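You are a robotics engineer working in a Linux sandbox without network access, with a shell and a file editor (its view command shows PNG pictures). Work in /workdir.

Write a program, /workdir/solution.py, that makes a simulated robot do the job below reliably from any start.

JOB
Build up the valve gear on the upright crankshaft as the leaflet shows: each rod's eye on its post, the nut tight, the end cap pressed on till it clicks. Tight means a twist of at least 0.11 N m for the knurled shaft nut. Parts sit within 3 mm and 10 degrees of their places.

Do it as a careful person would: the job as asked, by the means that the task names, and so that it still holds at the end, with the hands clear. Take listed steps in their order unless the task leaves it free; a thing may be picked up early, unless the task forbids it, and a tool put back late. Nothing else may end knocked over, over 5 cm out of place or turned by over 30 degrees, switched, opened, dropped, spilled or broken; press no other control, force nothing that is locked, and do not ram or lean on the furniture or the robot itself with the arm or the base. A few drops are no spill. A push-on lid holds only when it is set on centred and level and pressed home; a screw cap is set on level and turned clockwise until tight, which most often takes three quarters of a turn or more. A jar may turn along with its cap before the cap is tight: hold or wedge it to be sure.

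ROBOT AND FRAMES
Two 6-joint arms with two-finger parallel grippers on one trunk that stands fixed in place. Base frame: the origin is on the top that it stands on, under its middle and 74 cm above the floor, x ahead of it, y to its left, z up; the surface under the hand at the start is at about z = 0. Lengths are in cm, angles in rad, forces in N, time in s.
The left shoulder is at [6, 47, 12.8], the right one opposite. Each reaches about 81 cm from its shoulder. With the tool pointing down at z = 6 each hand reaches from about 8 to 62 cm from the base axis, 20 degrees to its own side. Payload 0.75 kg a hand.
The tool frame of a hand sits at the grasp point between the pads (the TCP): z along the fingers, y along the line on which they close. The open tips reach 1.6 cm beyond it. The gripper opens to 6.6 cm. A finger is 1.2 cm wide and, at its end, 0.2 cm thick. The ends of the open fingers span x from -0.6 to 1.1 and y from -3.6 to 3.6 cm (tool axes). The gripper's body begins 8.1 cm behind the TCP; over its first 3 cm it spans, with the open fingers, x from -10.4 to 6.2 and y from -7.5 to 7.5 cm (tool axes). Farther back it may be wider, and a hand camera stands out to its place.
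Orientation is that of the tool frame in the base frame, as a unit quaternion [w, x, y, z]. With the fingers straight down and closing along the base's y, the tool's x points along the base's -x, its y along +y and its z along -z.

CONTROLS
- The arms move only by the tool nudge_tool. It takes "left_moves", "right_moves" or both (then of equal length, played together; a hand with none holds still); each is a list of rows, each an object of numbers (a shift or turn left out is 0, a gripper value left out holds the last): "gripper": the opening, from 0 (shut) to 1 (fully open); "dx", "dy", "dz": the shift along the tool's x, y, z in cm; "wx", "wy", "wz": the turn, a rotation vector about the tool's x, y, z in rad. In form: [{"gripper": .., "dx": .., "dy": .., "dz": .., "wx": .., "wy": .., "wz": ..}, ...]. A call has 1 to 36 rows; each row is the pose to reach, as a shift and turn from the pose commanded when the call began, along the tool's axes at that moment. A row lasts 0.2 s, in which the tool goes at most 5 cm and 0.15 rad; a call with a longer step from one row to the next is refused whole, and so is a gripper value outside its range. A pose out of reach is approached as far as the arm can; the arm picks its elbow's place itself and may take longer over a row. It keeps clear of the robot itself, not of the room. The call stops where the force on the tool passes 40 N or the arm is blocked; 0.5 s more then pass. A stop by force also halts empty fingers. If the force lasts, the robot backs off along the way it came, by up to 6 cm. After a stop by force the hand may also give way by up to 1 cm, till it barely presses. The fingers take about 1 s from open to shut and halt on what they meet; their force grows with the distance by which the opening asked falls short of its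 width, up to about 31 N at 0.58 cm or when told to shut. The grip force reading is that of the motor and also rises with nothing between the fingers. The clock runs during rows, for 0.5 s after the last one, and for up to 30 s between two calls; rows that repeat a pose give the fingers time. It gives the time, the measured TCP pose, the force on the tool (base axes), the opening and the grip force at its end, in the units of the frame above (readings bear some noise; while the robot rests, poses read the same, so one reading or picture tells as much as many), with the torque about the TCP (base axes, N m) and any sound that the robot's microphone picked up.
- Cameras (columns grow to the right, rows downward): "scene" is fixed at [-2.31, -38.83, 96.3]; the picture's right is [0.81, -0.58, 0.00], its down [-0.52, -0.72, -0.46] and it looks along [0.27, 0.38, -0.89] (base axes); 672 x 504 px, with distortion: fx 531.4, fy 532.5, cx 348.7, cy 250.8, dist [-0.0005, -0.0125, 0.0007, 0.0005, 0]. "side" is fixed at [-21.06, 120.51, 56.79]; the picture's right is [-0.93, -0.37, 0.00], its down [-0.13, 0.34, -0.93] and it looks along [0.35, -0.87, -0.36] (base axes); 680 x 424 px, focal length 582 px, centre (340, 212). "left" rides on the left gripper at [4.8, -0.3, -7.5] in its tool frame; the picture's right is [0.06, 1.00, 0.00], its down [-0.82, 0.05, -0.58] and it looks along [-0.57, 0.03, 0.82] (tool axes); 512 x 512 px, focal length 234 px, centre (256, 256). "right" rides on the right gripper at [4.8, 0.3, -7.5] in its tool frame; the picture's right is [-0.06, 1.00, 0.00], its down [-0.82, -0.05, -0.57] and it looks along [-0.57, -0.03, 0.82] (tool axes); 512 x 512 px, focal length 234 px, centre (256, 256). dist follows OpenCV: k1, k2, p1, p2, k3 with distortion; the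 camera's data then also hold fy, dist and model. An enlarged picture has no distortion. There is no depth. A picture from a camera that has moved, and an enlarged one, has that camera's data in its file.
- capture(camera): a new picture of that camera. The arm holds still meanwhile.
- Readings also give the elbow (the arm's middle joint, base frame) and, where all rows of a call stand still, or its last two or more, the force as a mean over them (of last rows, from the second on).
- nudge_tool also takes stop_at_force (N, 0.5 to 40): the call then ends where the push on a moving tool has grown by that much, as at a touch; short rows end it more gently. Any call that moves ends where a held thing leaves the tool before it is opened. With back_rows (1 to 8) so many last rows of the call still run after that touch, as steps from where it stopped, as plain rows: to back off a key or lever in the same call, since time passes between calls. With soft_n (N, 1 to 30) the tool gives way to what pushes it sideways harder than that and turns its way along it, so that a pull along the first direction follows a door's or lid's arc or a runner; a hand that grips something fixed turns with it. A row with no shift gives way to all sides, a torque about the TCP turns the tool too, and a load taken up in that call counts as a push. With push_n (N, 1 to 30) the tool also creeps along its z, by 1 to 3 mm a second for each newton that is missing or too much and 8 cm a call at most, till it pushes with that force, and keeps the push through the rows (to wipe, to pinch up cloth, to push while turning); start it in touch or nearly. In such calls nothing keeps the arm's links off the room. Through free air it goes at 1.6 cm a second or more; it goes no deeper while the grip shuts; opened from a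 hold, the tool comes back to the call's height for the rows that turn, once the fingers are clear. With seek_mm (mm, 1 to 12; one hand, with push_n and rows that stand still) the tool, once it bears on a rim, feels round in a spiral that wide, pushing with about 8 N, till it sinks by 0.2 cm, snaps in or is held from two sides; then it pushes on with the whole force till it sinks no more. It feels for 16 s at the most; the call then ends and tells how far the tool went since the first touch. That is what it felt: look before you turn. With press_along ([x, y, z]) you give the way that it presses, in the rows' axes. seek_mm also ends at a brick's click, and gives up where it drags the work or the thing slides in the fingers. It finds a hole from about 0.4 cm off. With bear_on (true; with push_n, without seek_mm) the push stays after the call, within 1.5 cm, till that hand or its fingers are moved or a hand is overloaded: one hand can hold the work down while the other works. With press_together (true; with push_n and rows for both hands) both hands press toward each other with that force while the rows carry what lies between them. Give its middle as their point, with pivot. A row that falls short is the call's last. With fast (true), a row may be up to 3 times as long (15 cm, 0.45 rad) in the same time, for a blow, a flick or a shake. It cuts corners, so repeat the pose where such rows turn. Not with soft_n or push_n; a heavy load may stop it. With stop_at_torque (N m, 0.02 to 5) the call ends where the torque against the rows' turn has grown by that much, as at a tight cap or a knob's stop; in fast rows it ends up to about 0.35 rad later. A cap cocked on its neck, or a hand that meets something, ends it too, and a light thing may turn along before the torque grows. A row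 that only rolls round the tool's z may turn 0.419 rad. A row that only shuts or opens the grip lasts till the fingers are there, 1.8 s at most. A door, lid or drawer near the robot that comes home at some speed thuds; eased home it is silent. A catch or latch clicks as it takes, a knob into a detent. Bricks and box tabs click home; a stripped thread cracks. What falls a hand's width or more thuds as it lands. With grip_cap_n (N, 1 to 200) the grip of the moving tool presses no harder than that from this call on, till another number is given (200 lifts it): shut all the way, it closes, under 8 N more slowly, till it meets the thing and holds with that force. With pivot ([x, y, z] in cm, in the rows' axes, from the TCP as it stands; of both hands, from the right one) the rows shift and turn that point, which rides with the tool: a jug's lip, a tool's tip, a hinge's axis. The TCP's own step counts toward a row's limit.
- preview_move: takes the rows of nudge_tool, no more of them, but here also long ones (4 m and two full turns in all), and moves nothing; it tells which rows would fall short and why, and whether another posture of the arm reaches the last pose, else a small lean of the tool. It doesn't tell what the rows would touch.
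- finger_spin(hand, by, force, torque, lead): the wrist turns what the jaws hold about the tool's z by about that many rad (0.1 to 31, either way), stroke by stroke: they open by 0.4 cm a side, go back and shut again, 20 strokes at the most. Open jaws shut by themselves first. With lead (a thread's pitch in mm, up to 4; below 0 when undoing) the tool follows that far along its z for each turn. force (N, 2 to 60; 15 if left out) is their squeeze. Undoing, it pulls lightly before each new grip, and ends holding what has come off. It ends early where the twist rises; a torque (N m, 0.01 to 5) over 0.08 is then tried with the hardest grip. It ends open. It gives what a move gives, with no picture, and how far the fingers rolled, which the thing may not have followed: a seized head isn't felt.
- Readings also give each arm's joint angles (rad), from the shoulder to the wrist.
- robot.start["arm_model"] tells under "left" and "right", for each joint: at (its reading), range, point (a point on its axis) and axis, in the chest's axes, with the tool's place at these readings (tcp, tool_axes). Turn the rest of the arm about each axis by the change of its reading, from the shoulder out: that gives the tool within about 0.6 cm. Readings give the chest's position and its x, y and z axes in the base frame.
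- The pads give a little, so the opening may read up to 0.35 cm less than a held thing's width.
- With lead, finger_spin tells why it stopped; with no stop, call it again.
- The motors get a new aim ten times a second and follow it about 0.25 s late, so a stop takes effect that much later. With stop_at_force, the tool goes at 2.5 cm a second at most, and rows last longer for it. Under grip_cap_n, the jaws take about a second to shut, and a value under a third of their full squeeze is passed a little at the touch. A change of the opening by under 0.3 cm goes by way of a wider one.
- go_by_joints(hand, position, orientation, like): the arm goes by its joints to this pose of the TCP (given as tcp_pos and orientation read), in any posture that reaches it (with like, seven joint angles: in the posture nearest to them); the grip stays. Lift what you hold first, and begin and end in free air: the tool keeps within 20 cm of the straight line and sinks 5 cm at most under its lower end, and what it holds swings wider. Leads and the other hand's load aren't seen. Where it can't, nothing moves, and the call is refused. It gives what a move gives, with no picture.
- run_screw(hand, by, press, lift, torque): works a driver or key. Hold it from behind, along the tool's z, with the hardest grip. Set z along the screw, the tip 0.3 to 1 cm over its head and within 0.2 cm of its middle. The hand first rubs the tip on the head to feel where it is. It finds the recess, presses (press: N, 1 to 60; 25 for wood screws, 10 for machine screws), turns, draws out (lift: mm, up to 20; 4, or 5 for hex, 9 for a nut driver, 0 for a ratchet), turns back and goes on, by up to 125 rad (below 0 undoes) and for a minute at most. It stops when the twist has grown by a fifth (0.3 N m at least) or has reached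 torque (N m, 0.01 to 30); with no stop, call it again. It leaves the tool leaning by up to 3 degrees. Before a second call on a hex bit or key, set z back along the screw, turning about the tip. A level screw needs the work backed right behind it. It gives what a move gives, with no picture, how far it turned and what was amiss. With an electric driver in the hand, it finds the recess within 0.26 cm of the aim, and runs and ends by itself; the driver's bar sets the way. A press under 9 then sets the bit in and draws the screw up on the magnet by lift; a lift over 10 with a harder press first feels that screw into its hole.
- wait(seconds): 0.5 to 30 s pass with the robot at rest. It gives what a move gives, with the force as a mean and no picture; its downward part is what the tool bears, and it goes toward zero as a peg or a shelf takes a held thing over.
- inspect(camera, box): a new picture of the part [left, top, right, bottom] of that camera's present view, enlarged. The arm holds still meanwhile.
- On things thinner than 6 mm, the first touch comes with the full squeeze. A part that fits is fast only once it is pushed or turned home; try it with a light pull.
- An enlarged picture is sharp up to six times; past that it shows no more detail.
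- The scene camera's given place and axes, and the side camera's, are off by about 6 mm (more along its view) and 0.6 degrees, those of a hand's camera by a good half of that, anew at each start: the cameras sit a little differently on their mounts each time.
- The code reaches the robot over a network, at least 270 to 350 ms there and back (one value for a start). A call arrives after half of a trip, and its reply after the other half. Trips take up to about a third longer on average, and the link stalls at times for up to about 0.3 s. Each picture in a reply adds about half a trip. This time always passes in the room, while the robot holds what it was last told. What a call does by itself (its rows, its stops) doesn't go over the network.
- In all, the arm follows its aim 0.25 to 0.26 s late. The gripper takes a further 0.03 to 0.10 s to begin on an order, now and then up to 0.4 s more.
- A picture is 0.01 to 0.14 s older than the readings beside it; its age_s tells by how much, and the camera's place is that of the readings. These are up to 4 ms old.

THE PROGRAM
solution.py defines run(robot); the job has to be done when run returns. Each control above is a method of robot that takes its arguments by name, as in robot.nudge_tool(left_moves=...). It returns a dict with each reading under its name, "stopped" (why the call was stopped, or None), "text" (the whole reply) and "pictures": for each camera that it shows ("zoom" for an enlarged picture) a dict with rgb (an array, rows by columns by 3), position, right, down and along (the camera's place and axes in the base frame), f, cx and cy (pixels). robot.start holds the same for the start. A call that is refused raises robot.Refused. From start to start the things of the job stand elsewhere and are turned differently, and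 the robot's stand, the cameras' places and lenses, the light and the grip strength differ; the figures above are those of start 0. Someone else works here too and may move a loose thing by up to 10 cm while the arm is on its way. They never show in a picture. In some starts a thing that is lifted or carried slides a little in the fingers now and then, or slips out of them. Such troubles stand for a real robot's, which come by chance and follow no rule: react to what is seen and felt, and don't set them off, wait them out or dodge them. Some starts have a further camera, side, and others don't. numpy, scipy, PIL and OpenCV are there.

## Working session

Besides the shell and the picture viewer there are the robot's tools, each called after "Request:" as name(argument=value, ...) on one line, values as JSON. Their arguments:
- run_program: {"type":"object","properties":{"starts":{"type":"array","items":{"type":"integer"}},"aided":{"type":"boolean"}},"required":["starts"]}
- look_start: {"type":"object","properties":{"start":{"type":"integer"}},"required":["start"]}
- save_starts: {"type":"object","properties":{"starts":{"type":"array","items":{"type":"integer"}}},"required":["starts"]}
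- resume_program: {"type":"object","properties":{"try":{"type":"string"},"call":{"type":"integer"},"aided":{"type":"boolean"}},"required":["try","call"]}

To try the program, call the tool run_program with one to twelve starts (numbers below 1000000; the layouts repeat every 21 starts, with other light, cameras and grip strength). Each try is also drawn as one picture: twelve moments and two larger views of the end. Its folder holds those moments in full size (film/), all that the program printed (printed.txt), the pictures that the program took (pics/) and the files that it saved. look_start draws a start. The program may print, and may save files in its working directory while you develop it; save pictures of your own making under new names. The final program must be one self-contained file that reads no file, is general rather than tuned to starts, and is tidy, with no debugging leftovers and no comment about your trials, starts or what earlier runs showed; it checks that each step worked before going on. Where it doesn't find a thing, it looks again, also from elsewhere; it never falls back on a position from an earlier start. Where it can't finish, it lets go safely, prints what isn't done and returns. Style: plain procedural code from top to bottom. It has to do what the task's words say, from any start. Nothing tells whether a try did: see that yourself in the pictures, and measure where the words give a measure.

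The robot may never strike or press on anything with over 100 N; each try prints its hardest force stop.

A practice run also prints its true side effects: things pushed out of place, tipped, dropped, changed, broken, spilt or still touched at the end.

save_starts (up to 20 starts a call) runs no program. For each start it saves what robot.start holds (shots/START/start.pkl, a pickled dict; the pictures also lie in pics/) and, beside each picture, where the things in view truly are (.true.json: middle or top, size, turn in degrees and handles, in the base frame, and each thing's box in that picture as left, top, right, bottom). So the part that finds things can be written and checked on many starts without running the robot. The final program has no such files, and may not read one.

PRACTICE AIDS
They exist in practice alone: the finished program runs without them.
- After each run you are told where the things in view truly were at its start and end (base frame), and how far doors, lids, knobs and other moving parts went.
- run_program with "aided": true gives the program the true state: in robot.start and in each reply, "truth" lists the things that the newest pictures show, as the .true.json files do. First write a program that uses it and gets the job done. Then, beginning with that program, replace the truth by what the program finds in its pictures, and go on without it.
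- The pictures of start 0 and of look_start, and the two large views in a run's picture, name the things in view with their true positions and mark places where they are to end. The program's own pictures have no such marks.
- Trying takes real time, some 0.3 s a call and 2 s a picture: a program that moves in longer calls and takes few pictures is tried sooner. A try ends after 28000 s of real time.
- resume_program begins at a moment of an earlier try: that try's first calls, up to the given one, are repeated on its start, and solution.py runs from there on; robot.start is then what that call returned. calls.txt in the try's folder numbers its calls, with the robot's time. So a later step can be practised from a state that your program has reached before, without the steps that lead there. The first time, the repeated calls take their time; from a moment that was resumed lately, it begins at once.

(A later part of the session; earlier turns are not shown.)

```bash
cd /workdir; cat dev/src/e_travel.py dev/src/f_calibrate.py
```

```text
# ---------------------------------------------------------------- keeping clear of things

TRAVEL_HEIGHT = 25.0


def grid(xs, ys, zs):
    return np.stack(np.meshgrid(xs, ys, zs), -1).reshape(-1, 3)


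HAND_BODY = np.vstack([grid([-2.2, 0.2, 2.7], np.linspace(-7.5, 7.5, 11), [-8.1, -11]),
                       grid([4.2, 6.2], [-1.5, 0, 1.5], [-6.8, -9.5]),
                       grid([-4, -6, -8.2, -10.4], [-2.6, -0.9, 0.9, 2.6], [-10, -14]),
                       grid([-3.5, 0, 3.5], [-3.5, 0, 3.5], [-14, -17, -20, -23])])


def finger_points(opening):
    points = grid([-0.4, 0.9], [0, 0.5, 1], [TIP, 0.8, -0.2, -1.5, -3, -4.5, -6, -7.5])
    back = TIP - points[:, 2]
    points[:, 0] += np.sign(points[:, 0]) * 0.1 * back
    points[:, 1] = opening / 2 + 0.1 * back + points[:, 1] * (0.25 + 0.33 * back)
    return np.vstack([points, points * [1, -1, 1]])


def arm_points(hand, q, opening):
    T, elbow, wrist = links(hand, q + state[hand]["errors"][:6])
    forearm = wrist + np.outer(np.linspace(0, 1, 12), elbow - wrist) - 3.5 * UP
    own = [HAND_BODY, finger_points(opening)]
    if state[hand]["holds"]:
        own.append(outline_points(state[hand]["holds"], state[hand]["held"]))
    return np.vstack([apply(T, np.vstack(own)), forearm])


def pillars():
    """Upright cylinders (x, y, radius, bottom, top) round the stand, its rods, and the robot's mast and feet."""
    local = [(0, 0, 0.9, 0, STUD_TOP + 0.6), (0, 0, 3.0, SHAFT_FOOT, SHOULDER_TOP + 0.4), (0, 0, 2.2, 0, SHAFT_FOOT)]
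    for x, y, top in POSTS.values():
        local += [(x * k, y * k, 0.9, top - 1 if k < 1 else 0, top + PIN_LENGTH) for k in (0.5, 0.75, 1)]
    local = np.array(local)
    local[:, :2] = apply(state["stand"], np.c_[local[:, :2], local[:, 3]])[:, :2]
    return np.vstack([local, [(0, 0, 3.0, 0, 100), (0, 0, 5.5, 0, 6), (6, 47, 7.0, 0, 12), (6, -47, 7.0, 0, 12)]])


def clearance(hand, q, opening=FULL_OPENING, floor=None):
    """How far the arm stays from the stand, the mast, the leaflet, the walls and a given height, and its body from the trays."""
    points, around = arm_points(hand, q, opening), pillars()
    beside = np.hypot(points[:, :1] - around[:, 0], points[:, 1:2] - around[:, 1]) - around[:, 2]
    above = np.maximum(points[:, 2:] - around[:, 4], around[:, 3] - points[:, 2:])
    gaps = np.where((beside > 0) & (above > 0), np.hypot(beside, above), np.maximum(beside, above))
    x, y, z = apply(inv(state["leaflet"]), points).T
    leaflet = np.max([z * np.sin(LEAFLET_LEAN) - x * np.cos(LEAFLET_LEAN), -x, abs(y) - 21, z - 26.5], axis=0) - 0.6
    waist, shoulder = q[:2] + state[hand]["errors"][:2]
    elbow_out = 30 * np.sin(-shoulder) * np.sin(waist) + 5.5 * abs(np.cos(waist)) + 2 * abs(np.sin(waist))
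    walls = min(points[:, 1].min() + 53, 2 * (8.6 - elbow_out) + 20 * (hand == "left"))
    gap = min(gaps.min(), leaflet.min(), walls, points[:len(HAND_BODY), 2].min() - 1.2)
    return gap if floor is None else min(gap, points[:, 2].min() - floor)


def effort(a, b):
    return (abs(b - a) * [1.4, 1.4, 1.1, 1, 1, 0.6]).max() + 0.1 * abs(b - a).sum()


def some_posture(hand, start, goal, dice):
    """A random posture with the fingers more or less down, its waist and wrist roll between those of two others."""
    while True:
        waist, roll = (start + (goal - start) * np.clip(dice.uniform(-0.7, 1.7, 6), 0, 1))[[0, 5]]
        way = about_z(-SIDE[hand] * (waist + dice.normal(0, 0.05)))[:, 0]
        place = np.r_[(SHOULDER[hand] + dice.uniform(22, 55) * way)[:2], dice.uniform(9, 32)]
        q = solve(hand, hand_down(hand, place, np.arctan2(-way[1], -way[0]), dice.uniform(-0.4, 0.7)))
        if q is not None:
            return np.r_[q[:5], roll]


def route(hand, start, goal):
    """Postures to go through, joint by joint, so that the arm keeps clear of things; None if there are none."""
    opening, dice = state[hand]["width"], state["dice"]
    room = lambda q: clearance(hand, q, opening, floor=2.5)
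    tight = [(q, room(q)) for q in (start, goal)]

    def clear(a, b):
        count = int(effort(a, b) / 0.06) + 2
        for i in sorted(range(1, count + 1), key=lambda i: i * 0.618 % 1):
            q = a + (b - a) * i / count
            if room(q) < min(2.5, *(gap - 0.2 + 4 * effort(end, q) for end, gap in tight)):
                return False
        return True

    def shortened(path):
        far = next(i for i in range(len(path) - 1, 0, -1) if i == 1 or clear(path[0], path[i]))
        return [path[far]] + (shortened(path[far:]) if far < len(path) - 1 else [])

    if clear(start, goal):
        return [goal]
    vias = sorted((some_posture(hand, start, goal, dice) for _ in range(150)), key=lambda q: effort(start, q) + effort(q, goal))
    for via in vias[:60]:
        if clear(start, via) and clear(via, goal):
            return [via, goal]
    trees = [[start]], [[goal]]
    for attempt in range(1200):
        grown, other, wish = trees[attempt % 2], trees[1 - attempt % 2], some_posture(hand, start, goal, dice)
        branch = min(grown, key=lambda path: effort(path[-1], wish))
        q = branch[-1] + (wish - branch[-1]) * min(1, dice.uniform(0.1, 0.8) / effort(branch[-1], wish))
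        if clear(branch[-1], q):
            grown.append(branch + [q])
            meeting = min(other, key=lambda path: effort(path[-1], q))
            if clear(q, meeting[-1]):
                return shortened((branch + [q] + meeting[::-1])[::1 - 2 * (attempt % 2)])
    return None


def travel(hand, goal):
    """Goes by a clear way to the joint readings goal; more gently with a part in the fingers or the arm stretched out."""
    path = route(hand, state[hand]["q"], goal)
    if path is None:
        raise Trouble("no clear way for the %s arm" % hand)
    for q in path:
        if state[hand]["holds"] or min(q[2], state[hand]["q"][2]) < 1.0:
            follow(hand, [q], 3.0)
        else:
            swing(hand, q)


def park(hand):
    home = hand_down(hand, (40, 37 * SIDE[hand], TRAVEL_HEIGHT), np.pi)
    if norm((tool_pose(hand) - home)[:3, 3]) > 4:
        travel(hand, solve(hand, home))


def make_way(hand):
    park(HANDS[1 - HANDS.index(hand)])


# ---------------------------------------------------------------- looking, and learning the arms' errors

def behind_fingers(hand, opening=None):
    """A test of which points in the hand camera's frame the fingers hide."""
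    mount, half = camera_mount(hand), (opening or state[hand]["width"]) / 2

    def covered(seen):
        ray = apply(mount, seen) - mount[:3, 3]
        out = np.zeros(len(seen), bool)
        for x, reach in ((-1.5, -1.7), (-0.7, 0.4), (-0.25, TIP), (0.3, TIP), (0.9, TIP), (1.3, -0.5), (2.0, -3.5)):
            t = (x - mount[0, 3]) / np.minimum(ray[:, 0], -1e-6)
            p = mount[:3, 3] + t[:, None] * ray
            out |= (t < 1.05) & (p[:, 2] < reach) & ((abs(p[:, 1]) > half - 0.12 + 0.1 * (TIP - p[:, 2])) | (p[:, 2] < -5.5))
        return out
    return covered


def behind(model, T, also):
    """A test of which points in a camera's frame are hidden by a model at the pose T, or by what another test knows."""
    back = inv(T)
    return lambda seen: hidden(apply(back, seen), back[:3, 3], model["solids"]) | also(seen)


def behind_hand(hand):
    """A test of which points in the hand camera's frame the fingers, or the part in them, hide."""
    name = state[hand]["holds"]
    return behind(PARTS[name], inv(camera_mount(hand)) @ state[hand]["held"], behind_fingers(hand)) if name else behind_fingers(hand)


def behind_work(hand):
    """A test of which points in the hand camera's frame the hand, the stand or the leaflet hides."""
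    camera, normal = camera_pose(hand), np.array([np.cos(LEAFLET_LEAN), 0, -np.sin(LEAFLET_LEAN)])
    nearer = behind({"solids": built_stand()["solids"][1:]}, inv(camera) @ state["stand"], behind_hand(hand))
    T = inv(state["leaflet"]) @ camera

    def covered(seen):
        points, eye = apply(T, seen), T[:3, 3]
        through = eye + (points - eye) * (eye @ normal / ((eye - points) @ normal + 1e-9))[:, None]
        return nearer(seen) | ((points @ normal > 0) & (abs(through[:, 1]) < 21) & (through[:, 2] < 26.5))
    return covered


def photograph(hand, points=None, margin=1.15):
    """A picture by the hand's camera, enlarged on these points of the room if any are given."""
    if points is None:
        return state["robot"].capture(camera=hand)["pictures"][hand]
    at = pixels(state[hand]["lens"], apply(inv(camera_pose(hand)), points))
    half = float(np.clip(np.ptp(at, axis=0).max() / 2 * margin, 43, 255))
    x, y = np.clip((at.min(0) + at.max(0)) / 2, half, 511 - half).tolist()
    return state["robot"].inspect(camera=hand, box=[x - half, y - half, x + half, y + half])["pictures"]["zoom"]


def viewpoint(hand, target, distance, lean, roll, sway=0.0, ahead=0.2):
    """Joint readings that put target at a distance from the camera, in the clear part of its picture."""
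    way = outward(hand, target)
    R = turn(sway * way) @ hand_down(hand, target, np.arctan2(-way[1], -way[0]) + roll, lean)[:3, :3]
    return solve(hand, pose(target - R @ (MOUNT[hand][:3, 3] + distance * np.array([-np.sin(ahead), 0, np.cos(ahead)])), R))


def search_stand(picture, camera, covered):
    """The best match for the stand in a picture: its score and its pose in the room."""
    centre, size, cell = np.array([30, 0, PLATE_TOP]), 160, 0.4
    spectrum = smooth_spectrum(plan_view(picture, camera, centre, size, cell, covered), 0.7)
    guesses = []
    for yaw in np.radians(np.arange(-180, 180, 4)):
        scores = match_map(spectrum, PLATE, camera, centre, upright(*centre[:2], 0, yaw), cell)
        row, column = np.unravel_index(scores.argmax(), scores.shape)
        guesses.append((scores.max(), *(centre[:2] + (np.array([column, row]) - size // 2) * cell), 0, yaw))
    found = []
    for guess in sorted(guesses, reverse=True)[:4]:
        T = fit([picture], PLATE, inv(camera) @ upright(*guess[1:]), 8, 0.3, (1, 1, 1, 0.06, 0.06, 0.06), covered, 1.5)[0]
        T, score, _ = fit([picture], built_stand(), T, 5, 0.2, (0.5, 0.5, 0.5, 0.04, 0.04, 0.04), covered)
        found.append((score, camera @ T))
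    return max(found, key=lambda f: f[0])


def adjust():
    """Least squares for the joints' zero errors, the cameras' seats and the stand's place, from all sightings.
    Returns how badly each sighting agrees with the result."""
    spread = np.r_[np.tile([0.035] * 6 + [0.35] * 3 + [0.006] * 3, 2), 100, 100, 100]
    x = np.r_[state["left"]["errors"], state["right"]["errors"], state["stand"][:2, 3], heading(state["stand"])]

    def misfit(x, hand, q, seen):
        errors = x[12 * HANDS.index(hand):][:12]
        camera = to_pose(errors[6:]) @ MOUNT[hand]
        if q is None:
            return to_vector(inv(seen) @ inv(camera))
        return to_vector(inv(seen) @ inv(links(hand, q + errors[:6])[0] @ camera) @ upright(x[24], x[25], 0, x[26]))

    for _ in range(3):
        H, pull = np.diag(spread ** -2.0), -np.r_[x[:24], 0, 0, 0] * spread ** -2.0
        for hand, q, seen, weight in state["sightings"]:
            r, J = misfit(x, hand, q, seen), np.zeros((6, 27))
            for i in [*range(12 * HANDS.index(hand), 12 * HANDS.index(hand) + 12), 24, 25, 26]:
                J[:, i] = (misfit(x + 1e-5 * np.eye(27)[i], hand, q, seen) - r) / 1e-5
            H, pull = H + J.T @ weight @ J, pull - J.T @ weight @ r
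        x = x + np.linalg.solve(H, pull)
    state["left"]["errors"], state["right"]["errors"], state["stand"] = x[:12], x[12:24], upright(x[24], x[25], 0, x[26])
    return [misfit(x, *sighting) @ weight @ misfit(x, *sighting) for *sighting, weight in state["sightings"]]


def stand_corners():
    return apply(state["stand"], np.vstack([grid([-4.8, 7.8], [-9.5, 9.5], [0]), [(0, 0, STUD_TOP)],
                                            [(x, y, top + PIN_LENGTH) for x, y, top in POSTS.values()]]))


def sight_stand(hand, first):
    """Fits the stand in a new picture and notes the sighting; drops any that is at odds with the others."""
    picture, camera, covered = photograph(hand, None if first else stand_corners(), 1.3), camera_pose(hand), behind_fingers(hand)
    for T in (None if first else state["stand"], None):
        T = inv(camera) @ (search_stand(picture, camera, covered)[1] if T is None else T)
        T = fit([picture], PLATE, T, 16, 0.3, (1, 1, 1, 0.04, 0.04, 0.04), covered, 1.5)[0]
        T, score, doubt = fit([picture], bare_stand(), T, 6, 0.15, (0.5, 0.5, 0.5, 0.04, 0.04, 0.04), covered)
        print('sight',hand,'%.2f'%score)
        if score > 0.72 and norm((camera @ T - state["stand"])[:3, 3]) < 7:
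            state["sightings"].append((hand, state[hand]["q"], T, inv(doubt + np.diag([0.06] * 3 + [0.002] * 3) ** 2)))
            misfits = [misfit * (q is not None) for misfit, (_, q, *_) in zip(adjust(), state["sightings"])]
            print('misfits',np.array(misfits).round())
            if stand_sightings(hand) > 3 and max(misfits) > 30:
                del state["sightings"][np.argmax(misfits)]
                adjust()
            return


def stand_sightings(hand):
    return sum(other == hand and q is not None for other, q, *_ in state["sightings"])


def sight_fingers(hand, picture):
    """Fits the open fingers in a picture, which shows where the camera sits on the hand."""
    fits = [fit([picture], finger_edges(state[hand]["width"]), inv(shifted(MOUNT[hand], shift)), 8, 0.1, [0.3] * 3 + [0.004] * 3)
            for shift in grid([-0.5, 0, 0.5], [-0.3, 0.3], [-0.5, 0, 0.5])]
    T, score, doubt = max(fits, key=lambda f: f[1])
    print('fingers',hand,'%.2f'%score)
    if score > 0.78:
        state["sightings"].append((hand, None, T, inv(doubt + np.diag([0.04] * 3 + [0.01] * 3) ** 2)))
        adjust()
    return score > 0.78


def calibrate(hand, wanted):
    """Views the stand in postures that differ widely, which shows how far the arm's readings are off."""
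    target, tried = apply(state["stand"], (0, 0, 5)), []
    fingers_seen = sight_fingers(hand, state["robot"].start["pictures"][hand])
    make_way(hand)
    while len(tried) < wanted + 6 and (stand_sightings(hand) < wanted or not fingers_seen):
        first = stand_sightings(hand) == 0
        views = [viewpoint(hand, target, distance, lean, roll, sway) for distance in (26, 31)
                 for lean in (-0.15, 0.1, 0.35, 0.6) for roll in (-2.4, -1.2, 0, 1.2, 2.4) for sway in (-0.25, 0, 0.25)]
        views = [q for q in views if q is not None and clearance(hand, q) > (5 if first else 3)]
        if not views:
            break
        if first:
            q = sorted(views, key=lambda q: norm(q - state[hand]["q"]))[min(3 * len(tried), len(views) - 1)]
        else:
            q = max(views, key=lambda q: min(norm((q - old) * [2, 2, 2, 1.5, 1.5, 0.6]) for old in tried))
        travel(hand, q)
        tried.append(q)
        sight_stand(hand, first)
        fingers_seen = fingers_seen or sight_fingers(hand, photograph(hand))
    if stand_sightings(hand) < 2:
        raise Trouble("the %s hand's camera does not make out the stand" % hand)


def start_views():
    """The first pictures, each with its camera's pose and a test of what the fingers hide."""
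    pictures = state["robot"].start["pictures"]
    return ([(pictures[hand], camera_pose(hand, state[hand]["first"]), behind_fingers(hand, FULL_OPENING)) for hand in HANDS]
            + [(pictures["scene"], given_pose(pictures["scene"]), None)])


def find_stand():
    """Finds the stand in the first pictures, or else in new ones from higher up."""
    views = start_views()
    for hand, yaw in zip(HANDS * 3, (0, 0, 0.8, -0.8, -0.8, 0.8)):
        score, T = max((search_stand(*view) for view in views), key=lambda f: f[0])
        print('stand score %.2f'%score)
        if score > 0.62:
            state["stand"] = upright(T[0, 3], T[1, 3], 0, heading(T))
            return
        slide(hand, hand_down(hand, (28, 18 * SIDE[hand], TRAVEL_HEIGHT + 1), np.pi + yaw, 0.15))
        views = [(photograph(hand), camera_pose(hand), behind_fingers(hand))]
    raise Trouble("the stand is not found")


def find_leaflet():
    """Finds the leaflet, which stands behind the work, so that the hands can keep off it."""
    points, ways = edges(leaflet_edges(), np.array([-20, 0, 30]), 1.3)
    places, best = grid(np.arange(38, 66, 0.7), np.arange(-45, 45, 0.7), [0]), []
    views = [(picture, inv(camera), fft.ifft2(smooth_spectrum(edge_field(tones(picture, 0.7)), 2.0)))
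             for picture, camera, _ in start_views()]
    for yaw in np.radians(np.arange(-10, 11, 2)):
        scores = 0
        for picture, back, field in views:
            at, ahead = (pixels(picture, apply(back, places[:, None] + p @ about_z(yaw).T)) for p in (points, points + 0.1 * ways))
            use, along = inside(picture, at), (ahead - at) @ [1, 1j]
            columns, rows = np.rint(at * use[..., None]).astype(int).transpose(2, 0, 1)
            scores = scores - (field[rows, columns] * np.conj(along) ** 2 / (abs(along) ** 2 + 1e-9) * use).real.mean(1)
        best.append((scores.max(), upright(*places[scores.argmax()], yaw)))
    state["leaflet"] = max(best, key=lambda f: f[0])[1]
```

```bash
cd /workdir; cat dev/src/g_survey.py
```

```text
# ---------------------------------------------------------------- finding and measuring the parts

def flat_scores(picture, model, T):
    """For each turn of a part about its axis, in steps of 3 degrees, how clearly the picture has the bore's flat there."""
    a, radii = np.radians(np.arange(0, 360, 3)), np.arange(0.42, 0.7, 0.01)
    points = np.stack([np.outer(np.cos(a), radii), np.outer(np.sin(a), radii), np.full((120, len(radii)), model["height"])], -1)
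    view = np.log(tones_at(picture, apply(T, points), 1.4))
    slope = norm(np.gradient(view, axis=1), axis=2)
    slope = slope / (slope.max(1, keepdims=True) + 0.02)
    span = np.arange(-11, 12)
    columns = np.rint((BORE_FLAT / np.cos(np.radians(3 * span)) - 0.42) / 0.01).astype(int)
    rows = (np.arange(120)[:, None] + 60 + span) % 120
    return (slope[rows, columns] - slope[:, 18:23].max(1)[rows]).mean(1)


def measure(picture, camera, name, guess, span, turns, prior, covered=None, about_ring=False):
    """Searches round a guess for a part, up to span away and at the given turns; returns its pose and score."""
    model = PARTS[name]
    local, centre = inv(guess) @ camera, np.r_[(0, 0) if about_ring else model["centre"], model["height"]]
    size = 160
    cell = max(2.2 * (span + model["radius"] + 3 * about_ring) / size, 0.04)
    spectrum = smooth_spectrum(plan_view(picture, local, centre, size, cell, covered), max(0.7, 0.05 / cell))
    ticks = (np.arange(size) - size // 2) * cell
    near = np.hypot(*np.meshgrid(ticks, ticks)) <= span
    found = []
    for yaw in [0] if model["even"] else turns:
        place = pose(centre) @ upright(0, 0, 0, yaw) @ pose(-centre)
        scores = match_map(spectrum, model, local, centre, place, cell) * near
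        row, column = np.unravel_index(scores.argmax(), scores.shape)
        found.append((scores.max(), shifted(place, (ticks[column], ticks[row], 0))))
    T = inv(local) @ max(found, key=lambda f: f[0])[1]
    scale = picture["f"] / T[2, 3]
    step = max(0.04, 5 / scale)
    T, score, _ = fit([picture], model, T, np.clip(0.1 * scale, 4, 14), step, prior, covered, 2.0)
    if model["keyed"] and not model["centre"].any() and len(turns) > 12:
        T = T @ upright(0, 0, 0, np.radians(3 * flat_scores(picture, model, T).argmax()))
    T, score, _ = fit([picture], model, T, 4, step, prior, covered)
    return camera @ T, score


def likeness(picture, camera, name, T, covered):
    """How well the picture has both a part's outline and its inner marks, in their place and direction."""
    model, local, size, cell = PARTS[name], inv(T) @ camera, 160, 0.07
    centre = np.r_[model["centre"], model["height"]]
    spectrum = smooth_spectrum(plan_view(picture, local, centre, size, cell, covered), 0.5)
    with_edges = lambda which: {**model, "solids": [(*solid[:3], which) for solid in model["solids"]]}
    halves = ({**model, "marks": []}, with_edges("")) if model["marks"] else (with_edges("tb"), with_edges("s"))
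    shares = [match_map(spectrum, half, local, centre, np.eye(4), cell)[size // 2, size // 2] for half in halves]
    return np.sqrt(np.maximum(shares, 0).prod())


def colour_of(picture, camera, name, T):
    model = PARTS[name]
    points = around((*model["centre"], 0.7 * model["height"]), model["face"])
    points = grid(np.linspace(2.4, 4.6, 6), [-0.15, 0.15], [0.8]) if model["length"] else points
    r, g, b = np.median(tones_at(picture, apply(inv(camera) @ T, points)[None], 0.7)[0], 0) - 25
    if g > 1.25 * r + 8:
        return "green"
    return "glare" if min(r, g) > 220 else "gold" if r - b > 0.19 * (r + b) + 8 else "dark" if r < 70 else "grey"


def has_own_colour(picture, camera, name, T):
    return colour_of(picture, camera, name, T) in PARTS[name]["colours"]


def tumbled_at(name, place, yaw, over):
    """The pose of a part that lies on place, tipped over by that angle with its top toward yaw."""
    T = pose(place, about_z(yaw) @ about_y(over)) @ pose(-middle(name, np.eye(4)))
    return shifted(T, UP * (place[2] - lowest_point(name, T)))


def posture_maps(picture, camera, covered, name, place, size, cell):
    """For each angle by which a part may be tipped: the poses tried and, at each shift from place, the best one's
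    number and the length of the picture's edges that it explains."""
    plane = place + UP * 0.8
    spectrum = smooth_spectrum(plan_view(picture, camera, plane, size, cell, covered), max(0.7, 0.07 / cell))
    for over in (0, 0.35, 0.8, 1.22, 1.57, 1.91, 2.35, 2.8, np.pi):
        poses = [tumbled_at(name, place, yaw, over) for yaw in np.radians(np.arange(0, 360, 15 if 0 < over < 3 else 360))]
        fields = [stamp(TUMBLED[name], camera, plane, T, size, cell) for T in poses]
        scores = np.array([fft.ifft2(spectrum * np.conj(fft.fft2(field))).real - 0.2 * np.count_nonzero(field) for field in fields])
        yield poses, scores.argmax(0), scores.max(0) * cell


def right_way_round(picture, camera, name, T):
    """Of the two poses that give the same outline: the flywheel is alike on both faces, the coupling has pins on its top."""
    other = T @ pose(UP * PARTS[name]["height"], HEAD_DOWN)
    if name == "coupling":
        facing, away = sorted((T, other), key=lambda T: -T[:3, 2] @ (camera[:3, 3] - middle(name, T)))
        r, _, b = tones_at(picture, apply(inv(camera) @ facing, ring(0, 0, 1.225, 1.0, 0.05)[0])[None], 1.4)[0].T
        warmth = np.log(r / b)
        return facing if np.percentile(warmth, 96) - np.median(warmth) > 0.15 else away
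    return other if name == "flywheel" and T[2, 2] < 0 else T


def posture_of(picture, camera, covered, name, place, span):
    """Searches round a place on the table for a round part in any posture; returns its pose and the share of its edges seen.
    The posture that explains the most edges is taken, with a bias toward those in which a part can rest by itself."""
    model, size = TUMBLED[name], 128
    cell = 2.1 * (span + PARTS[name]["radius"] + 0.4) / size
    ticks, found = (np.arange(size) - size // 2) * cell, []
    near, scale = np.hypot(*np.meshgrid(ticks, ticks)) <= span, picture["f"] / norm(camera[:3, 3] - place)
    for poses, best, scores in posture_maps(picture, camera, covered, name, place, size, cell):
        row, column = np.unravel_index(np.where(near, scores, -np.inf).argmax(), scores.shape)
        T = inv(camera) @ shifted(poses[best[row, column]], (ticks[column], ticks[row], 0))
        T = camera @ fit([picture], model, T, np.clip(0.15 * scale, 4, 14), 0.08, (0.3, 0.3, 0.3, 0.15, 0.15, 0.01), covered)[0]
        field = stamp(model, camera, middle(name, T), T, 160, 0.05)
        view = fft.ifft2(smooth_spectrum(plan_view(picture, camera, middle(name, T), 160, 0.05, covered), 0.5))
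        shares = (fft.ifftshift(view) * np.conj(field)).real[field != 0]
        found.append(((shares - 0.3).sum() * (1.25 if abs(np.sin(2 * tilt(T))) < 0.25 else 1), T, shares.mean()))
    _, T, share = max(found, key=lambda f: f[0])
    return right_way_round(picture, camera, name, T), share


def renamed(item, name):
    """The same sheave, taken for one whose flat lies another way."""
    old, new = (complex(*PARTS[n]["centre"]) for n in (item["name"], name))
    return {**item, "name": name, "pose": item["pose"] @ upright(0, 0, 0, np.angle(old / new))}


def named_by_flat(picture, camera, item):
    """A sheave under the name that its flat and its colour bear out best."""
    def support(other):
        scores = flat_scores(picture, PARTS[other["name"]], inv(camera) @ other["pose"])
        return scores[np.arange(-3, 4)].max() + 0.2 * has_own_colour(picture, camera, other["name"], other["pose"])

    return max((renamed(item, name) for name in SHEAVES), key=support)


def overlap(a, b):
    return any(gap_to_part(p["name"], p["pose"], middle(q["name"], q["pose"])[None, :2])[0] < 0.2 for p, q in ((a, b), (b, a)))


def floor_under(point):
    """The point below on the stand's plate, or else between the heights of the table and a tray's floor."""
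    x, y, _ = apply(inv(state["stand"]), point)
    return np.r_[point[:2], PLATE_TOP if -4.8 < x < 7.8 and abs(y) < 9.5 else 0.2]


def ring_candidates(picture, camera, covered, centre, half):
    """Places where the picture has the circles of some part, the clearest first."""
    size, cell, eye = 32 * int(half / 1.6 + 3), 0.1, camera[:3, 3]
    plane = floor_under(centre) + UP
    spectrum, found = smooth_spectrum(plan_view(picture, camera, plane, size, cell, covered), 0.6), []
    for name in [name for name in PARTS if name not in SHEAVES[1:]]:
        z, *radii = PARTS[name]["rings"]
        scale = (eye[2] - plane[2]) / (eye[2] - plane[2] + 1 - z)
        scores = match_map(spectrum, {"solids": [], "marks": [(0, 0, r * scale, 0) for r in radii]}, camera, plane, pose(plane), cell)
        for row, column in zip(*np.nonzero((scores == ndimage.maximum_filter(scores, 15)) & (scores > 0.38))):
            ray = plane + np.array([column - size // 2, row - size // 2, 0]) * cell - eye
            floor = floor_under(eye + ray)[2]
            place = np.r_[(eye + ray * (floor + z - eye[2]) / ray[2])[:2], floor]
            found.append((scores[row, column] + PARTS[name]["lead"], name, place))
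    return sorted(found, key=lambda f: -f[0])[:40]


def doubts(item):
    """How often such a sighting has led to nothing."""
    return sum(old["name"] == item["name"] and overlap(old, item) for old in state["doubted"])


def spot_parts(picture, camera, covered, centre, half):
    """The loose parts that a picture shows round centre."""
    found = []
    for promise, name, place in ring_candidates(picture, camera, covered, centre, half):
        model, is_rod = PARTS[name], PARTS[name]["length"] > 0
        if any(other["score"] > promise + 0.1 and gap_to_part(other["name"], other["pose"], place[None, :2])[0] < 0 for other in found):
            continue
        guess = pose(place - np.r_[model["centre"], 0] * (not is_rod))
        T, _ = measure(picture, camera, name, guess, 0.5, np.radians(np.arange(0, 360, 5 if is_rod else 20)),
                       (0.3, 0.3, 0.25, 0.01, 0.01, 0.1), covered, is_rod)
        colour = colour_of(picture, camera, name, T)
        item = {"name": name, "pose": upright(*T[:3, 3], heading(T)), "sure": False}
        if name in SHEAVES:
            item = renamed(item, next((other for other in SHEAVES if colour in PARTS[other]["colours"]), name))
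        match = likeness(picture, camera, name, T, covered) - 0.15 * (doubts(item) + (colour not in PARTS[item["name"]]["colours"]))
        if match > 0.45:
            found = with_part(found, {**item, "score": match + model["lead"]})
    return found


def spot_tumbled(picture, camera, covered, centre, half, name):
    """Things round centre, other than the known parts, that may be this round part in some posture."""
    size, cell, found = 32 * int(half / 1.6 + 2), 0.1, []
    scores = np.max([scores for _, _, scores in posture_maps(picture, camera, covered, name, floor_under(centre), size, cell)], 0)
    rows, columns = np.nonzero((scores == ndimage.maximum_filter(scores, 21)) & (scores > 0.8))
    places = (np.c_[columns, rows] - size // 2)[np.argsort(-scores[rows, columns])] * cell + centre[:2]
    for other in state["loose"]:
        if other["score"] > 0.55:
            places = places[gap_to_part(other["name"], other["pose"], places) > 0]
    for place in places[:6]:
        T, share = posture_of(picture, camera, covered, name, floor_under(np.r_[place, 0]), 0.8)
        item = {"name": name, "pose": T, "sure": False}
        score = share - 0.15 * (doubts(item) + (not has_own_colour(picture, camera, name, T)))
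        print('hunch',name,place,'%.2f %.2f %.2f'%(share,score,tilt(T)))
        if score > 0.42:
            found.append({**item, "score": score - 0.3})
    return found


def with_part(items, item):
    """The list with item in place of weaker sightings at its place."""
    rivals = [other for other in items if overlap(other, item)]
    if any(other["sure"] > item["sure"] or other["sure"] == item["sure"] and other["score"] > item["score"] for other in rivals):
        return items
    return [other for other in items if not overlap(other, item)] + [item]


def forget(item):
    for kind in ("loose", "hunches"):
        state[kind] = [other for other in state[kind] if other is not item]


def note_clutter(picture, camera, covered, centre, half):
    """Notes where on the table the picture shows edges: rims, parts and other things that lie there."""
    size, cell, centre = int(half / 0.125) * 2, 0.125, np.r_[centre[:2], 0.8]
    rows, columns = np.nonzero(abs(plan_view(picture, camera, centre, size, cell, covered)) > 0.75)
    old = state["clutter"]
    seen = apply(inv(camera), np.c_[old, np.full(len(old), centre[2])])
    renewed = inside(picture, pixels(picture, seen)) & ~covered(seen) & (abs(old - centre[:2]).max(1) < half)
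    state["clutter"] = np.vstack([old[~renewed], (np.c_[columns, rows] - size // 2) * cell + centre[:2]])


def rims_beside(picture, camera, covered, name, T):
    """Points on the long, sharp, straight edges beside a round part: the rims of trays and of the stand's plate."""
    size, cell, centre, turns = 260, 0.05, np.r_[middle(name, T)[:2], RIM_TOP], np.radians(np.arange(180))
    field = plan_view(picture, camera, centre, size, cell, covered)
    rows, columns = np.nonzero(abs(field) > 0.15)
    at, value = columns + 1j * rows - size // 2 * (1 + 1j), field[rows, columns]
    keep = abs(at) * cell > PARTS[name]["radius"]
    at, value = at[keep], value[keep]
    agreeing = [(value * np.exp(-2j * a)).real > 0.95 * abs(value) for a in turns]
    turned = [at[use] * np.exp(-1j * a) for a, use in zip(turns, agreeing)]
    lengths = np.array([np.bincount(np.rint(p.real).astype(int) + size, abs(value[use]) * cell, 2 * size)
                        for p, use in zip(turned, agreeing)], float)
    lengths -= ndimage.uniform_filter1d(lengths, 9, axis=1)
    points = np.zeros(0)
    for i, j in zip(*np.nonzero((lengths == ndimage.maximum_filter(lengths, (15, 5))) & (lengths > 1.2))):
        if abs(j - size) * cell > PARTS[name]["radius"] - 0.1:
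            ends = np.percentile(turned[i].imag[abs(turned[i].real - (j - size)) < 1], [2, 98])
            points = np.r_[points, (j - size + 1j * np.arange(*ends, 3)) * np.exp(1j * turns[i]) * cell]
    return np.c_[points.real, points.imag, np.zeros(len(points))] + centre


def overlook(target, turned=0.0, sought=None, half=14):
    """Brings a hand's camera over a place on the table and notes what lies round it, a sought part in any posture."""
    views = []
    for hand in HANDS:
        for lean in (0, 0.2, -0.25, 0.4, -0.5, 0.6):
            for roll_by in (0, 0.8, -0.8):
                q = viewpoint(hand, target, 32, lean, roll_by + turned, 0, 0.12)
                if q is not None and clearance(hand, q, floor=15) > 2.5:
                    views.append((abs(lean) + 0.1 * abs(roll_by) + 0.01 * norm(target - SHOULDER[hand]), hand, q))
    if not views:
        return
    _, hand, q = min(views, key=lambda view: view[0])
    make_way(hand)
    if state[hand]["width"] < FULL_OPENING - 0.3:
        grip(hand, FULL_OPENING)
    travel(hand, q)
    view = photograph(hand, around(target, half), 1.0), camera_pose(hand), behind_work(hand)
    note_clutter(*view, target, half)
    items = spot_parts(*view, target, half)
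    if sought in TUMBLED and not any(item["name"] == sought for item in items):
        state["hunches"] += spot_tumbled(*view, target, half, sought)
    note_survey(hand,view,target,items+state["hunches"])
    for item in items:
        state["loose"] = with_part(state["loose"], item)


def table_places(shift=0.0):
    """Places from which the pictures cover all that the hands can reach."""
    return [np.array([x - shift, y + shift, 0.5]) for row, y in enumerate(np.arange(-33.5, 39, 18)) for x in (15, 33, 51)[::(-1) ** row]]


def best_sighting(name):
    """The likeliest loose part of that name; a sheave that has not been seen from close by may be any sheave."""
    items = [item for item in state["loose"] + state["hunches"]
             if item["name"] == name or name in SHEAVES and item["name"] in SHEAVES and not item["sure"]]
    return max(items, key=lambda item: (item["name"] == name, item["score"]), default=None)


def plan_search(lost=None):
    """Plans where to look for a part: round the place where one went astray, then everywhere, twice."""
    state["lost"] = lost
    state["rounds"] = [(place, turned) for turned, shift in ((1.0, 0), (-1.0, 6)) for place in table_places(shift)]
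    if lost is not None:
        state["leads"] = [(np.r_[lost[:2] + shift, 0.5], 0) for shift in ((0, 0), (8, 8), (-8, 8), (-8, -8), (8, -8))]


def find(name):
    """A sighting of a loose part; where there is none, goes on with the search."""
    while not best_sighting(name):
        if not state["rounds"]:
            raise Missing("the %s is not found within reach" % name)
        state["mishap"] = True
        overlook(*(state["leads"] or state["rounds"]).pop(0), name)
    return best_sighting(name)
```

```bash
cd /workdir; cat dev/src/h_handle.py
```

```text
# ---------------------------------------------------------------- picking up and putting down

HOVER = 5.0
OVER_STUD = STUD_TOP + 1.9


def opening_for(name, T=np.eye(4)):
    """How far the fingers open for a part; for a tumbled one, wide enough for its flange."""
    model = PARTS[name]
    return min((2 * model["radius"] if tilt(T) > 0 and name in TUMBLED else model["width"]) + 1.0, FULL_OPENING)


def held_pose(hand, q=None):
    return tool_pose(hand, q) @ state[hand]["held"]


def at_height(T, z):
    return shifted(T, UP * (z - T[2, 3]))


def eased(hand, T, held, most=0.16):
    """Joint readings that hold a part at T, tipped away from the shoulder no more than the arm's reach requires."""
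    for lean in np.arange(0, most + 0.001, 0.02):
        R = turn(lean * np.cross(outward(hand, T[:3, 3]), UP))
        q = solve(hand, pose(T[:3, 3], R @ T[:3, :3]) @ inv(held))
        if q is not None:
            return q
    return None


def delivery(hand, index, held):
    """The pose in which the hand can set a part that it holds this way on its seat, or None."""
    name, seat = STEPS[index]
    seat = state["stand"] @ seat
    if not PARTS[name]["keyed"]:
        way = -outward(hand, seat[:3, 3])
        seat = seat @ upright(0, 0, 0, np.arctan2(way[1], way[0]) - heading(seat @ inv(held)))
    rod = PARTS[name]["length"] > 0
    level_from = seat[2, 3] + 2 if rod else max(seat[2, 3], SHOULDER_TOP) + 0.5
    path = [eased(hand, seat, held, 0), eased(hand, at_height(seat, level_from), held, 0.04),
            eased(hand, at_height(seat, OVER_STUD), held)]
    if any(q is None or abs(q[5]) > JOINT_HIGH[5] - 0.08 for q in path) or rod and held[0, 0] < 0:
        return None
    return seat


def column_is_clear(hand, T, opening):
    """Whether the tool can go straight between T and its hovering place above."""
    path = []
    for rise in (HOVER, HOVER / 2, 0, -0.4):
        path.append(solve(hand, shifted(T, UP * rise)))
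        if path[-1] is None or abs(path[-1][5]) > JOINT_HIGH[5] - 0.04 or abs(path[-1][5] - path[0][5]) > 1:
            return False
    return all(clearance(hand, q, opening) > 0.6 for q in path[:3])


def pitched(yaw, pitch):
    """The hand's orientation with the camera's side toward yaw and lowered by pitch."""
    return about_z(yaw) @ about_y(pitch) @ HEAD_DOWN


def levelling_pitch(held):
    """The hand's pitch at which a part that it holds this way is upright."""
    return np.arctan2(-held[0, 2], -held[2, 2])


def pinch_point(name, T):
    """Where the fingertips close on a part; on a tumbled one, under the middle of its widest disc that is off the floor."""
    model = PARTS[name]
    if tilt(T) == 0 or name not in TUMBLED:
        return apply(T, (*model["centre"], model["tips"]))
    floor = lowest_point(name, T)
    discs = [(shape[2], apply(T, (*shape[:2], (low + high) / 2))) for shape, low, high, _ in TUMBLED[name]["solids"]]
    point = max(discs, key=lambda d: (d[1][2] > floor + 0.4, d[0]))[1]
    return np.r_[point[:2], max(point[2] - 0.55, floor + 0.3)]


def grasp_pose(point, R, opening):
    """A leaning hand pinches near the lower corner of its pads, high enough for both fingertips to clear the table."""
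    corner = 0.7 * np.clip(R[2, 0], -0.55, 0.55)
    rise = (0.46 - abs(corner)) * abs(R[2, 0]) + max(0, (opening / 2 + 0.1) * abs(R[2, 1]) - 0.2)
    return pose(point + UP * rise - R @ (PINCH - (corner, 0, 0)), R)


def finger_gaps(goal, opening, points):
    """How far points lie from the open fingers and the space between them."""
    x, y, z = (apply(inv(goal), points) - PINCH).T
    return np.max([abs(x) - 0.46 + 0.3 * z, abs(y) - opening / 2 - 0.4 + 0.44 * z, z], axis=0)


def grips(hand, item, level_only=False):
    """Tool poses in which the hand can take a loose part, each with its cost, the best first."""
    name, T = item["name"], item["pose"]
    point, opening, found = pinch_point(name, T), opening_for(name, T), []
    others = [outline_points(other["name"], other["pose"]) for other in state["loose"] if not overlap(other, item)]
    solid = np.vstack([item.get("rims", np.zeros((0, 3))), *others])
    solid = solid[norm(solid - point, axis=1) < 7]
    vague = state["clutter"][norm(state["clutter"] - point[:2], axis=1) < 6]
    vague = vague[gap_to_part(name, T, vague) > 0.35]
    vague = np.c_[vague, np.full(len(vague), point[2] + 0.4)]
    inward = np.angle(-outward(hand, point)[:2] @ [1, 1j])
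    yaws = heading(T) + np.array([0, np.pi]) if PARTS[name]["length"] else inward + np.radians(np.arange(0, 360, 6))
    turns = [(pitched(yaw, 0), along) for yaw in yaws for along in (0, -0.2, 0.2)]
    if not level_only:
        turns += [(hand_down(hand, point, yaw, lean)[:3, :3], 0) for lean in np.arange(-5, 5) * 0.15 if lean for yaw in yaws]
        turns += [(pitched(yaw, pitch), 0) for pitch in (-0.7, -0.6, -0.45, -0.25, 0.25, 0.45, 0.6, 0.7) for yaw in yaws]
    back = shifted(tool_pose(hand), -UP * HOVER)
    for R, along in turns:
        goal = grasp_pose(point + along * R[:, 0], R, opening)
        gap = finger_gaps(goal, opening, solid).min(initial=1)
        cost = 6 / (1 + np.exp((gap - 0.1) / 0.08)) + 4 * max(-gap, 0) + 2 * abs(along)
        cost += np.exp(-(np.maximum(finger_gaps(goal, opening, vague), 0) / 0.3) ** 2).sum() / (45 if item["sure"] else 15)
        cost += sum(4 * (old[:3, 1] @ R[:, 1]) ** 8 for old in state["shunned"] if norm((old - goal)[:2, 3]) < 2)
        pitch = levelling_pitch(R.T @ T[:3, :3])
        cost += 3 * np.arccos(min(-R[2, 2], 1)) + 8 * abs(pitch - np.clip(pitch, -0.75, 1.0)) + 10 * abs(R[:, 1] @ T[:3, 2])
        cost += 0.15 * abs(wrap(heading(R) - inward))
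        cost -= 0.5 * item.get("looks", 0) * (norm((back - goal)[:3, 3]) < 3 and np.trace(back[:3, :3].T @ R) > 2.98)
        found.append((cost, goal))
    return ((cost, goal) for cost, goal in sorted(found, key=lambda f: f[0]) if column_is_clear(hand, goal, opening))


def direct_grips(item, index):
    """For each hand that can take a part straight to its seat, the cost and tool pose of its best grip."""
    for hand in HANDS if item["name"] == STEPS[index][0] and tilt(item["pose"]) == 0 else ():
        far = norm((state["stand"][:3, 3] - SHOULDER[hand])[:2])
        for cost, goal in grips(hand, item, True) if far < 59 else ():
            if delivery(hand, index, inv(goal) @ item["pose"]) is not None:
                yield cost + 0.25 * max(far - 50, 0), hand, goal
                break


def best_grip(item, index):
    """The hand and tool pose for taking a loose part, and whether it can go straight to its seat so held; or None."""
    found = [(*option, True) for option in direct_grips(item, index)]
    found += [(cost + 3, hand, goal, False) for hand in HANDS for cost, goal in islice(grips(hand, item), 1)]
    return min(found, key=lambda f: f[0])[1:] if found else None


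def closer_sighting(picture, camera, covered, item):
    """Measures a loose part in a picture from close by; returns the new sighting, or None if it is not there.
    Once something has gone amiss, the part may lie in any posture."""
    name, T, is_rod = item["name"], item["pose"], PARTS[item["name"]]["length"] > 0
    if state["mishap"] and not is_rod:
        T, share = posture_of(picture, camera, covered, name, floor_under(middle(name, T)), 2.0)
        note('posture',name,picture,inv(camera)@T,share,'%.2f'%tilt(T),model=TUMBLED[name],covered=covered)
        if tilt(T) > 0.12:
            share -= 0.15 * (not has_own_colour(picture, camera, name, T))
            return {"name": name, "pose": T, "score": share, "sure": True} if share > 0.42 else None
        T = pose(middle(name, T) - middle(name, np.eye(4)))
    tipped = 0.15 if state["mishap"] and is_rod else 0.01
    prior, turns = (0.3, 0.3, 0.3, tipped, tipped, 0.1), np.radians(np.arange(0, 360, 4 if is_rod else 10))
    T = measure(picture, camera, name, T, 2.0, turns, prior, covered)[0]
    if name in SHEAVES:
        other = named_by_flat(picture, camera, {"name": name, "pose": T})
        name = other["name"]
        T = measure(picture, camera, name, other["pose"], 0.3, [0], prior, covered)[0]
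    match = likeness(picture, camera, name, T, covered)
    note('look',name,picture,inv(camera)@T,match,to_vector(inv(item["pose"])@T),covered=covered)
    T = T if is_rod and tilt(T) > 0.07 else upright(*T[:3, 3], heading(T))
    return {"name": name, "pose": T, "score": match + PARTS[name]["lead"], "sure": True} if match > 0.42 else None


def give_up(item):
    forget(item)
    state["doubted"].append(item)


def look_at_part(hand, item):
    """Puts a sighting from close by in place of an earlier one, and returns it; None if the part is not there."""
    name, camera, covered = item["name"], camera_pose(hand), behind_work(hand)
    centre, half = middle(name, item["pose"]), min(PARTS[name]["radius"] + 2.2, 5)
    picture = photograph(hand, np.vstack([around(centre, half), outline_points(name, item["pose"])]), 1.05)
    note_clutter(picture, camera, covered, centre, half + 1)
    seen = closer_sighting(picture, camera, covered, item)
    if seen is None:
        print('GONE',name,centre,item['score'])
        give_up(item)
        if item["score"] > 0.55:
            plan_search(centre)
        return None
    forget(item)
    seen["looks"] = item.get("looks", 0) + 1
    if name in TUMBLED:
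        seen["rims"] = np.vstack([item.get("rims", np.zeros((0, 3))), rims_beside(picture, camera, covered, seen["name"], seen["pose"])])
    state["loose"] = [other for other in state["loose"] if not overlap(other, seen)] + [seen]
    state["hunches"] = [other for other in state["hunches"] if other["name"] != seen["name"]]
    return seen


def look_at_held(hand, on_stand=False):
    """Measures how the part sits in the fingers and notes it. Returns whether it is seen there."""
    name, guess, camera = state[hand]["holds"], held_pose(hand), camera_pose(hand)
    picture, covered = photograph(hand, outline_points(name, guess), 1.25), behind_fingers(hand)
    if on_stand:
        covered = behind(bare_stand(), inv(camera) @ state["stand"], covered)
    turns = np.radians(np.arange(-20, 21, 4) if on_stand or PARTS[name]["length"] else np.arange(0, 360, 10))
    T, score = measure(picture, camera, name, guess, 0.8, turns, (0.3, 0.3, 0.3, 0.1, 0.1, 0.1), covered)
    note('held',name,picture,inv(camera)@T,score,to_vector(inv(guess)@T),covered=covered)
    if score > PARTS[name]["least"]:
        state[hand]["held"] = inv(tool_pose(hand)) @ T
    return score > PARTS[name]["least"]


def fingers_hold(hand, name, tumbled=False):
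    widths = [2 * shape[2] for shape, *_ in TUMBLED[name]["solids"]] if tumbled and name in TUMBLED else [PARTS[name]["width"]]
    return min(widths) - 0.35 < state[hand]["width"] < max(widths) + 0.12


def take(hand, item, goal):
    name, T, item["looks"] = item["name"], item["pose"], 0
    state[hand]["opening"], level = opening_for(name, T), upright(*pinch_point(name, T), 0)
    slide(hand, shifted(goal, UP * 1.7), opening=state[hand]["opening"])
    home_in(hand, shifted(level, UP * 1.7), inv(goal) @ level, 0.2, 0.6, 0.06)
    state["shunned"].append(goal)
    for height in (0.7, 0):
        slide(hand, shifted(goal, UP * height), 1.0)
        if (tool_pose(hand) - goal)[2, 3] > height + 0.3 and state["reply"][hand + "_ft_force"][2] > 12:
            raise Trouble("a fingertip lands on something beside the %s" % name)
    home_in(hand, level, inv(goal) @ level, 0.12, 0.12, 0.03, 4)
    if (tool_pose(hand) - goal)[2, 3] > 0.3:
        raise Trouble("the fingers do not get down beside the %s" % name)
    print('at grasp',(tool_pose(hand)-goal)[:3,3])
    grip(hand, 0)
    print('width',state[hand]['width'],state['reply'][hand+'_grasp_force'])
    if not fingers_hold(hand, name, tilt(T) > 0):
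        raise Trouble("the fingers did not close on the %s" % name)
    state["shunned"].pop()
    state[hand].update(holds=name, held=inv(goal) @ T)
    forget(item)
    state["clutter"] = state["clutter"][gap_to_part(name, T, state["clutter"]) > 0.6]
    slide(hand, shifted(goal, UP * HOVER))


def open_fingers(hand):
    state[hand]["holds"] = None
    grip(hand, state[hand]["opening"])


def free_spots(shape):
    """Poses on the bare table or a tray's floor that leave room round these points (x, y), the roomiest and handiest first."""
    taken = cKDTree(np.vstack([state["clutter"], apply(state["stand"], grid(np.arange(-5, 8), np.arange(-9, 10), [0]))[:, :2],
                               *[outline_points(item["name"], item["pose"])[:, :2] for item in state["loose"]]]))
    spots = [upright(x, y, 0, yaw) for x, y, yaw in grid(np.arange(10, 47, 2.0), np.arange(-36, 37, 2.0), np.arange(12) * np.pi / 6)]
    rooms = [taken.query(np.vstack([apply(T, shape), T[:3, 3]])[:, :2], distance_upper_bound=3)[0].min() for T in spots]
    costs = [np.hypot(T[0, 3] - 14, T[1, 3]) / 10 - min(room, 2.5) for T, room in zip(spots, rooms)]
    return [spots[i] for i in np.argsort(costs) if rooms[i] > 0.8]


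def release_pose(hand):
    """The tool pose over the origin that holds its part on the table, as nearly upright as the hand's body allows."""
    name, held = state[hand]["holds"], state[hand]["held"]
    pitch = levelling_pitch(held)
    T = pose(R=pitched(0, np.clip(pitch, -0.8, np.clip(pitch - 0.45, 0.8, 1.2))))
    lowest = min(lowest_point(name, T @ held), apply(T, HAND_BODY)[:, 2].min() - 1.9, apply(T, PINCH)[2] - 0.2)
    return shifted(T, -np.r_[middle(name, T @ held)[:2], lowest])


def set_down(hand, index):
    """Puts the held part where a hand can take it on to its seat. One that cannot be brought upright is let go
    tipped toward that as far as may be, so that it topples the rest of the way."""
    name, opening = state[hand]["holds"], state[hand]["opening"]
    stays = abs(levelling_pitch(state[hand]["held"])) < 0.75 and look_at_held(hand)
    release, held = release_pose(hand), state[hand]["held"]
    for spot in free_spots(np.vstack([outline_points(name, release @ held), apply(release, finger_points(opening)[::8])])):
        goal, T = spot @ release, spot @ release @ held
        landed = {"name": name, "pose": upright(*T[:2, 3], 0.2, heading(T)), "score": 2, "sure": True}
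        if (column_is_clear(hand, goal, opening) and (not stays or any(direct_grips(landed, index)))
                and route(hand, state[hand]["q"], solve(hand, shifted(goal, UP * HOVER)))):
            break
    else:
        raise Trouble("there is no free place for the %s" % name)
    travel(hand, solve(hand, shifted(goal, UP * HOVER)))
    for height in (1.2, -0.35) if stays else (2.6, 1.6, 0.6, -0.35):
        slide(hand, shifted(goal, UP * height), 0.8 if height < 1 else 2.0, free=False)
        if (tool_pose(hand) - goal)[2, 3] > height + 0.9:
            break
    print('set down',name,'%.2f %.2f'%(levelling_pitch(held),tilt(T)),goal[:3,3],(tool_pose(hand)-goal)[:3,3],stays)
    if stays and (tool_pose(hand) - goal)[2, 3] > 0.9:
        state["clutter"] = np.vstack([state["clutter"], outline_points(name, T)[:, :2]])
        raise Trouble("something lies where the %s was to go" % name)
    open_fingers(hand)
    if stays:
        state["loose"].append(landed)
    else:
        plan_search(spot[:3, 3])
    slide(hand, shifted(goal, UP * HOVER))


def hover_over(index):
    """Brings a hand over the part of a step and measures it.
    Returns the sighting, the hand, its grasp and whether that leads straight to the seat."""
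    name, item = STEPS[index][0], None
    for _ in range(25):
        seen = item is not None and item["name"] == name
        item = item if seen else find(name)
        choice = best_grip(item, index)
        if choice is None:
            print('UNREACHABLE',item['name'],item['pose'][:3,3])
            give_up(item)
            item = None
            continue
        hand, goal, _ = choice
        change = to_vector(inv(tool_pose(hand)) @ shifted(goal, UP * HOVER))
        if seen and norm(change[:3]) < 3 and norm(change[3:]) < 0.5:
            return item, *choice
        make_way(hand)
        if state[hand]["width"] < min(opening_for(name, item["pose"]) + 2, FULL_OPENING) - 0.3:
            grip(hand, FULL_OPENING)
        travel(hand, solve(hand, shifted(goal, UP * HOVER)))
        item = look_at_part(hand, item)
    raise Trouble("there is no way to take the %s" % name)


def fetch(index):
    """Takes up the part of a step so that it can be put on; returns the hand that holds it."""
    for _ in range(8):
        item, hand, goal, direct = hover_over(index)
        print('take',item['name'],hand,'direct',direct,item['pose'][:3,3],'tilt %.2f lean %.2f'%(tilt(item['pose']),np.arccos(-goal[2,2])),'gap %.2f'%finger_gaps(goal,opening_for(item['name'],item['pose']),item.get('rims',np.zeros((0,3)))).min(initial=1),where(item['name']) if state['mishap'] else '')
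        take(hand, item, goal)
        if direct:
            return hand
        set_down(hand, index)
    raise Trouble("the %s cannot be brought within reach" % STEPS[index][0])
```

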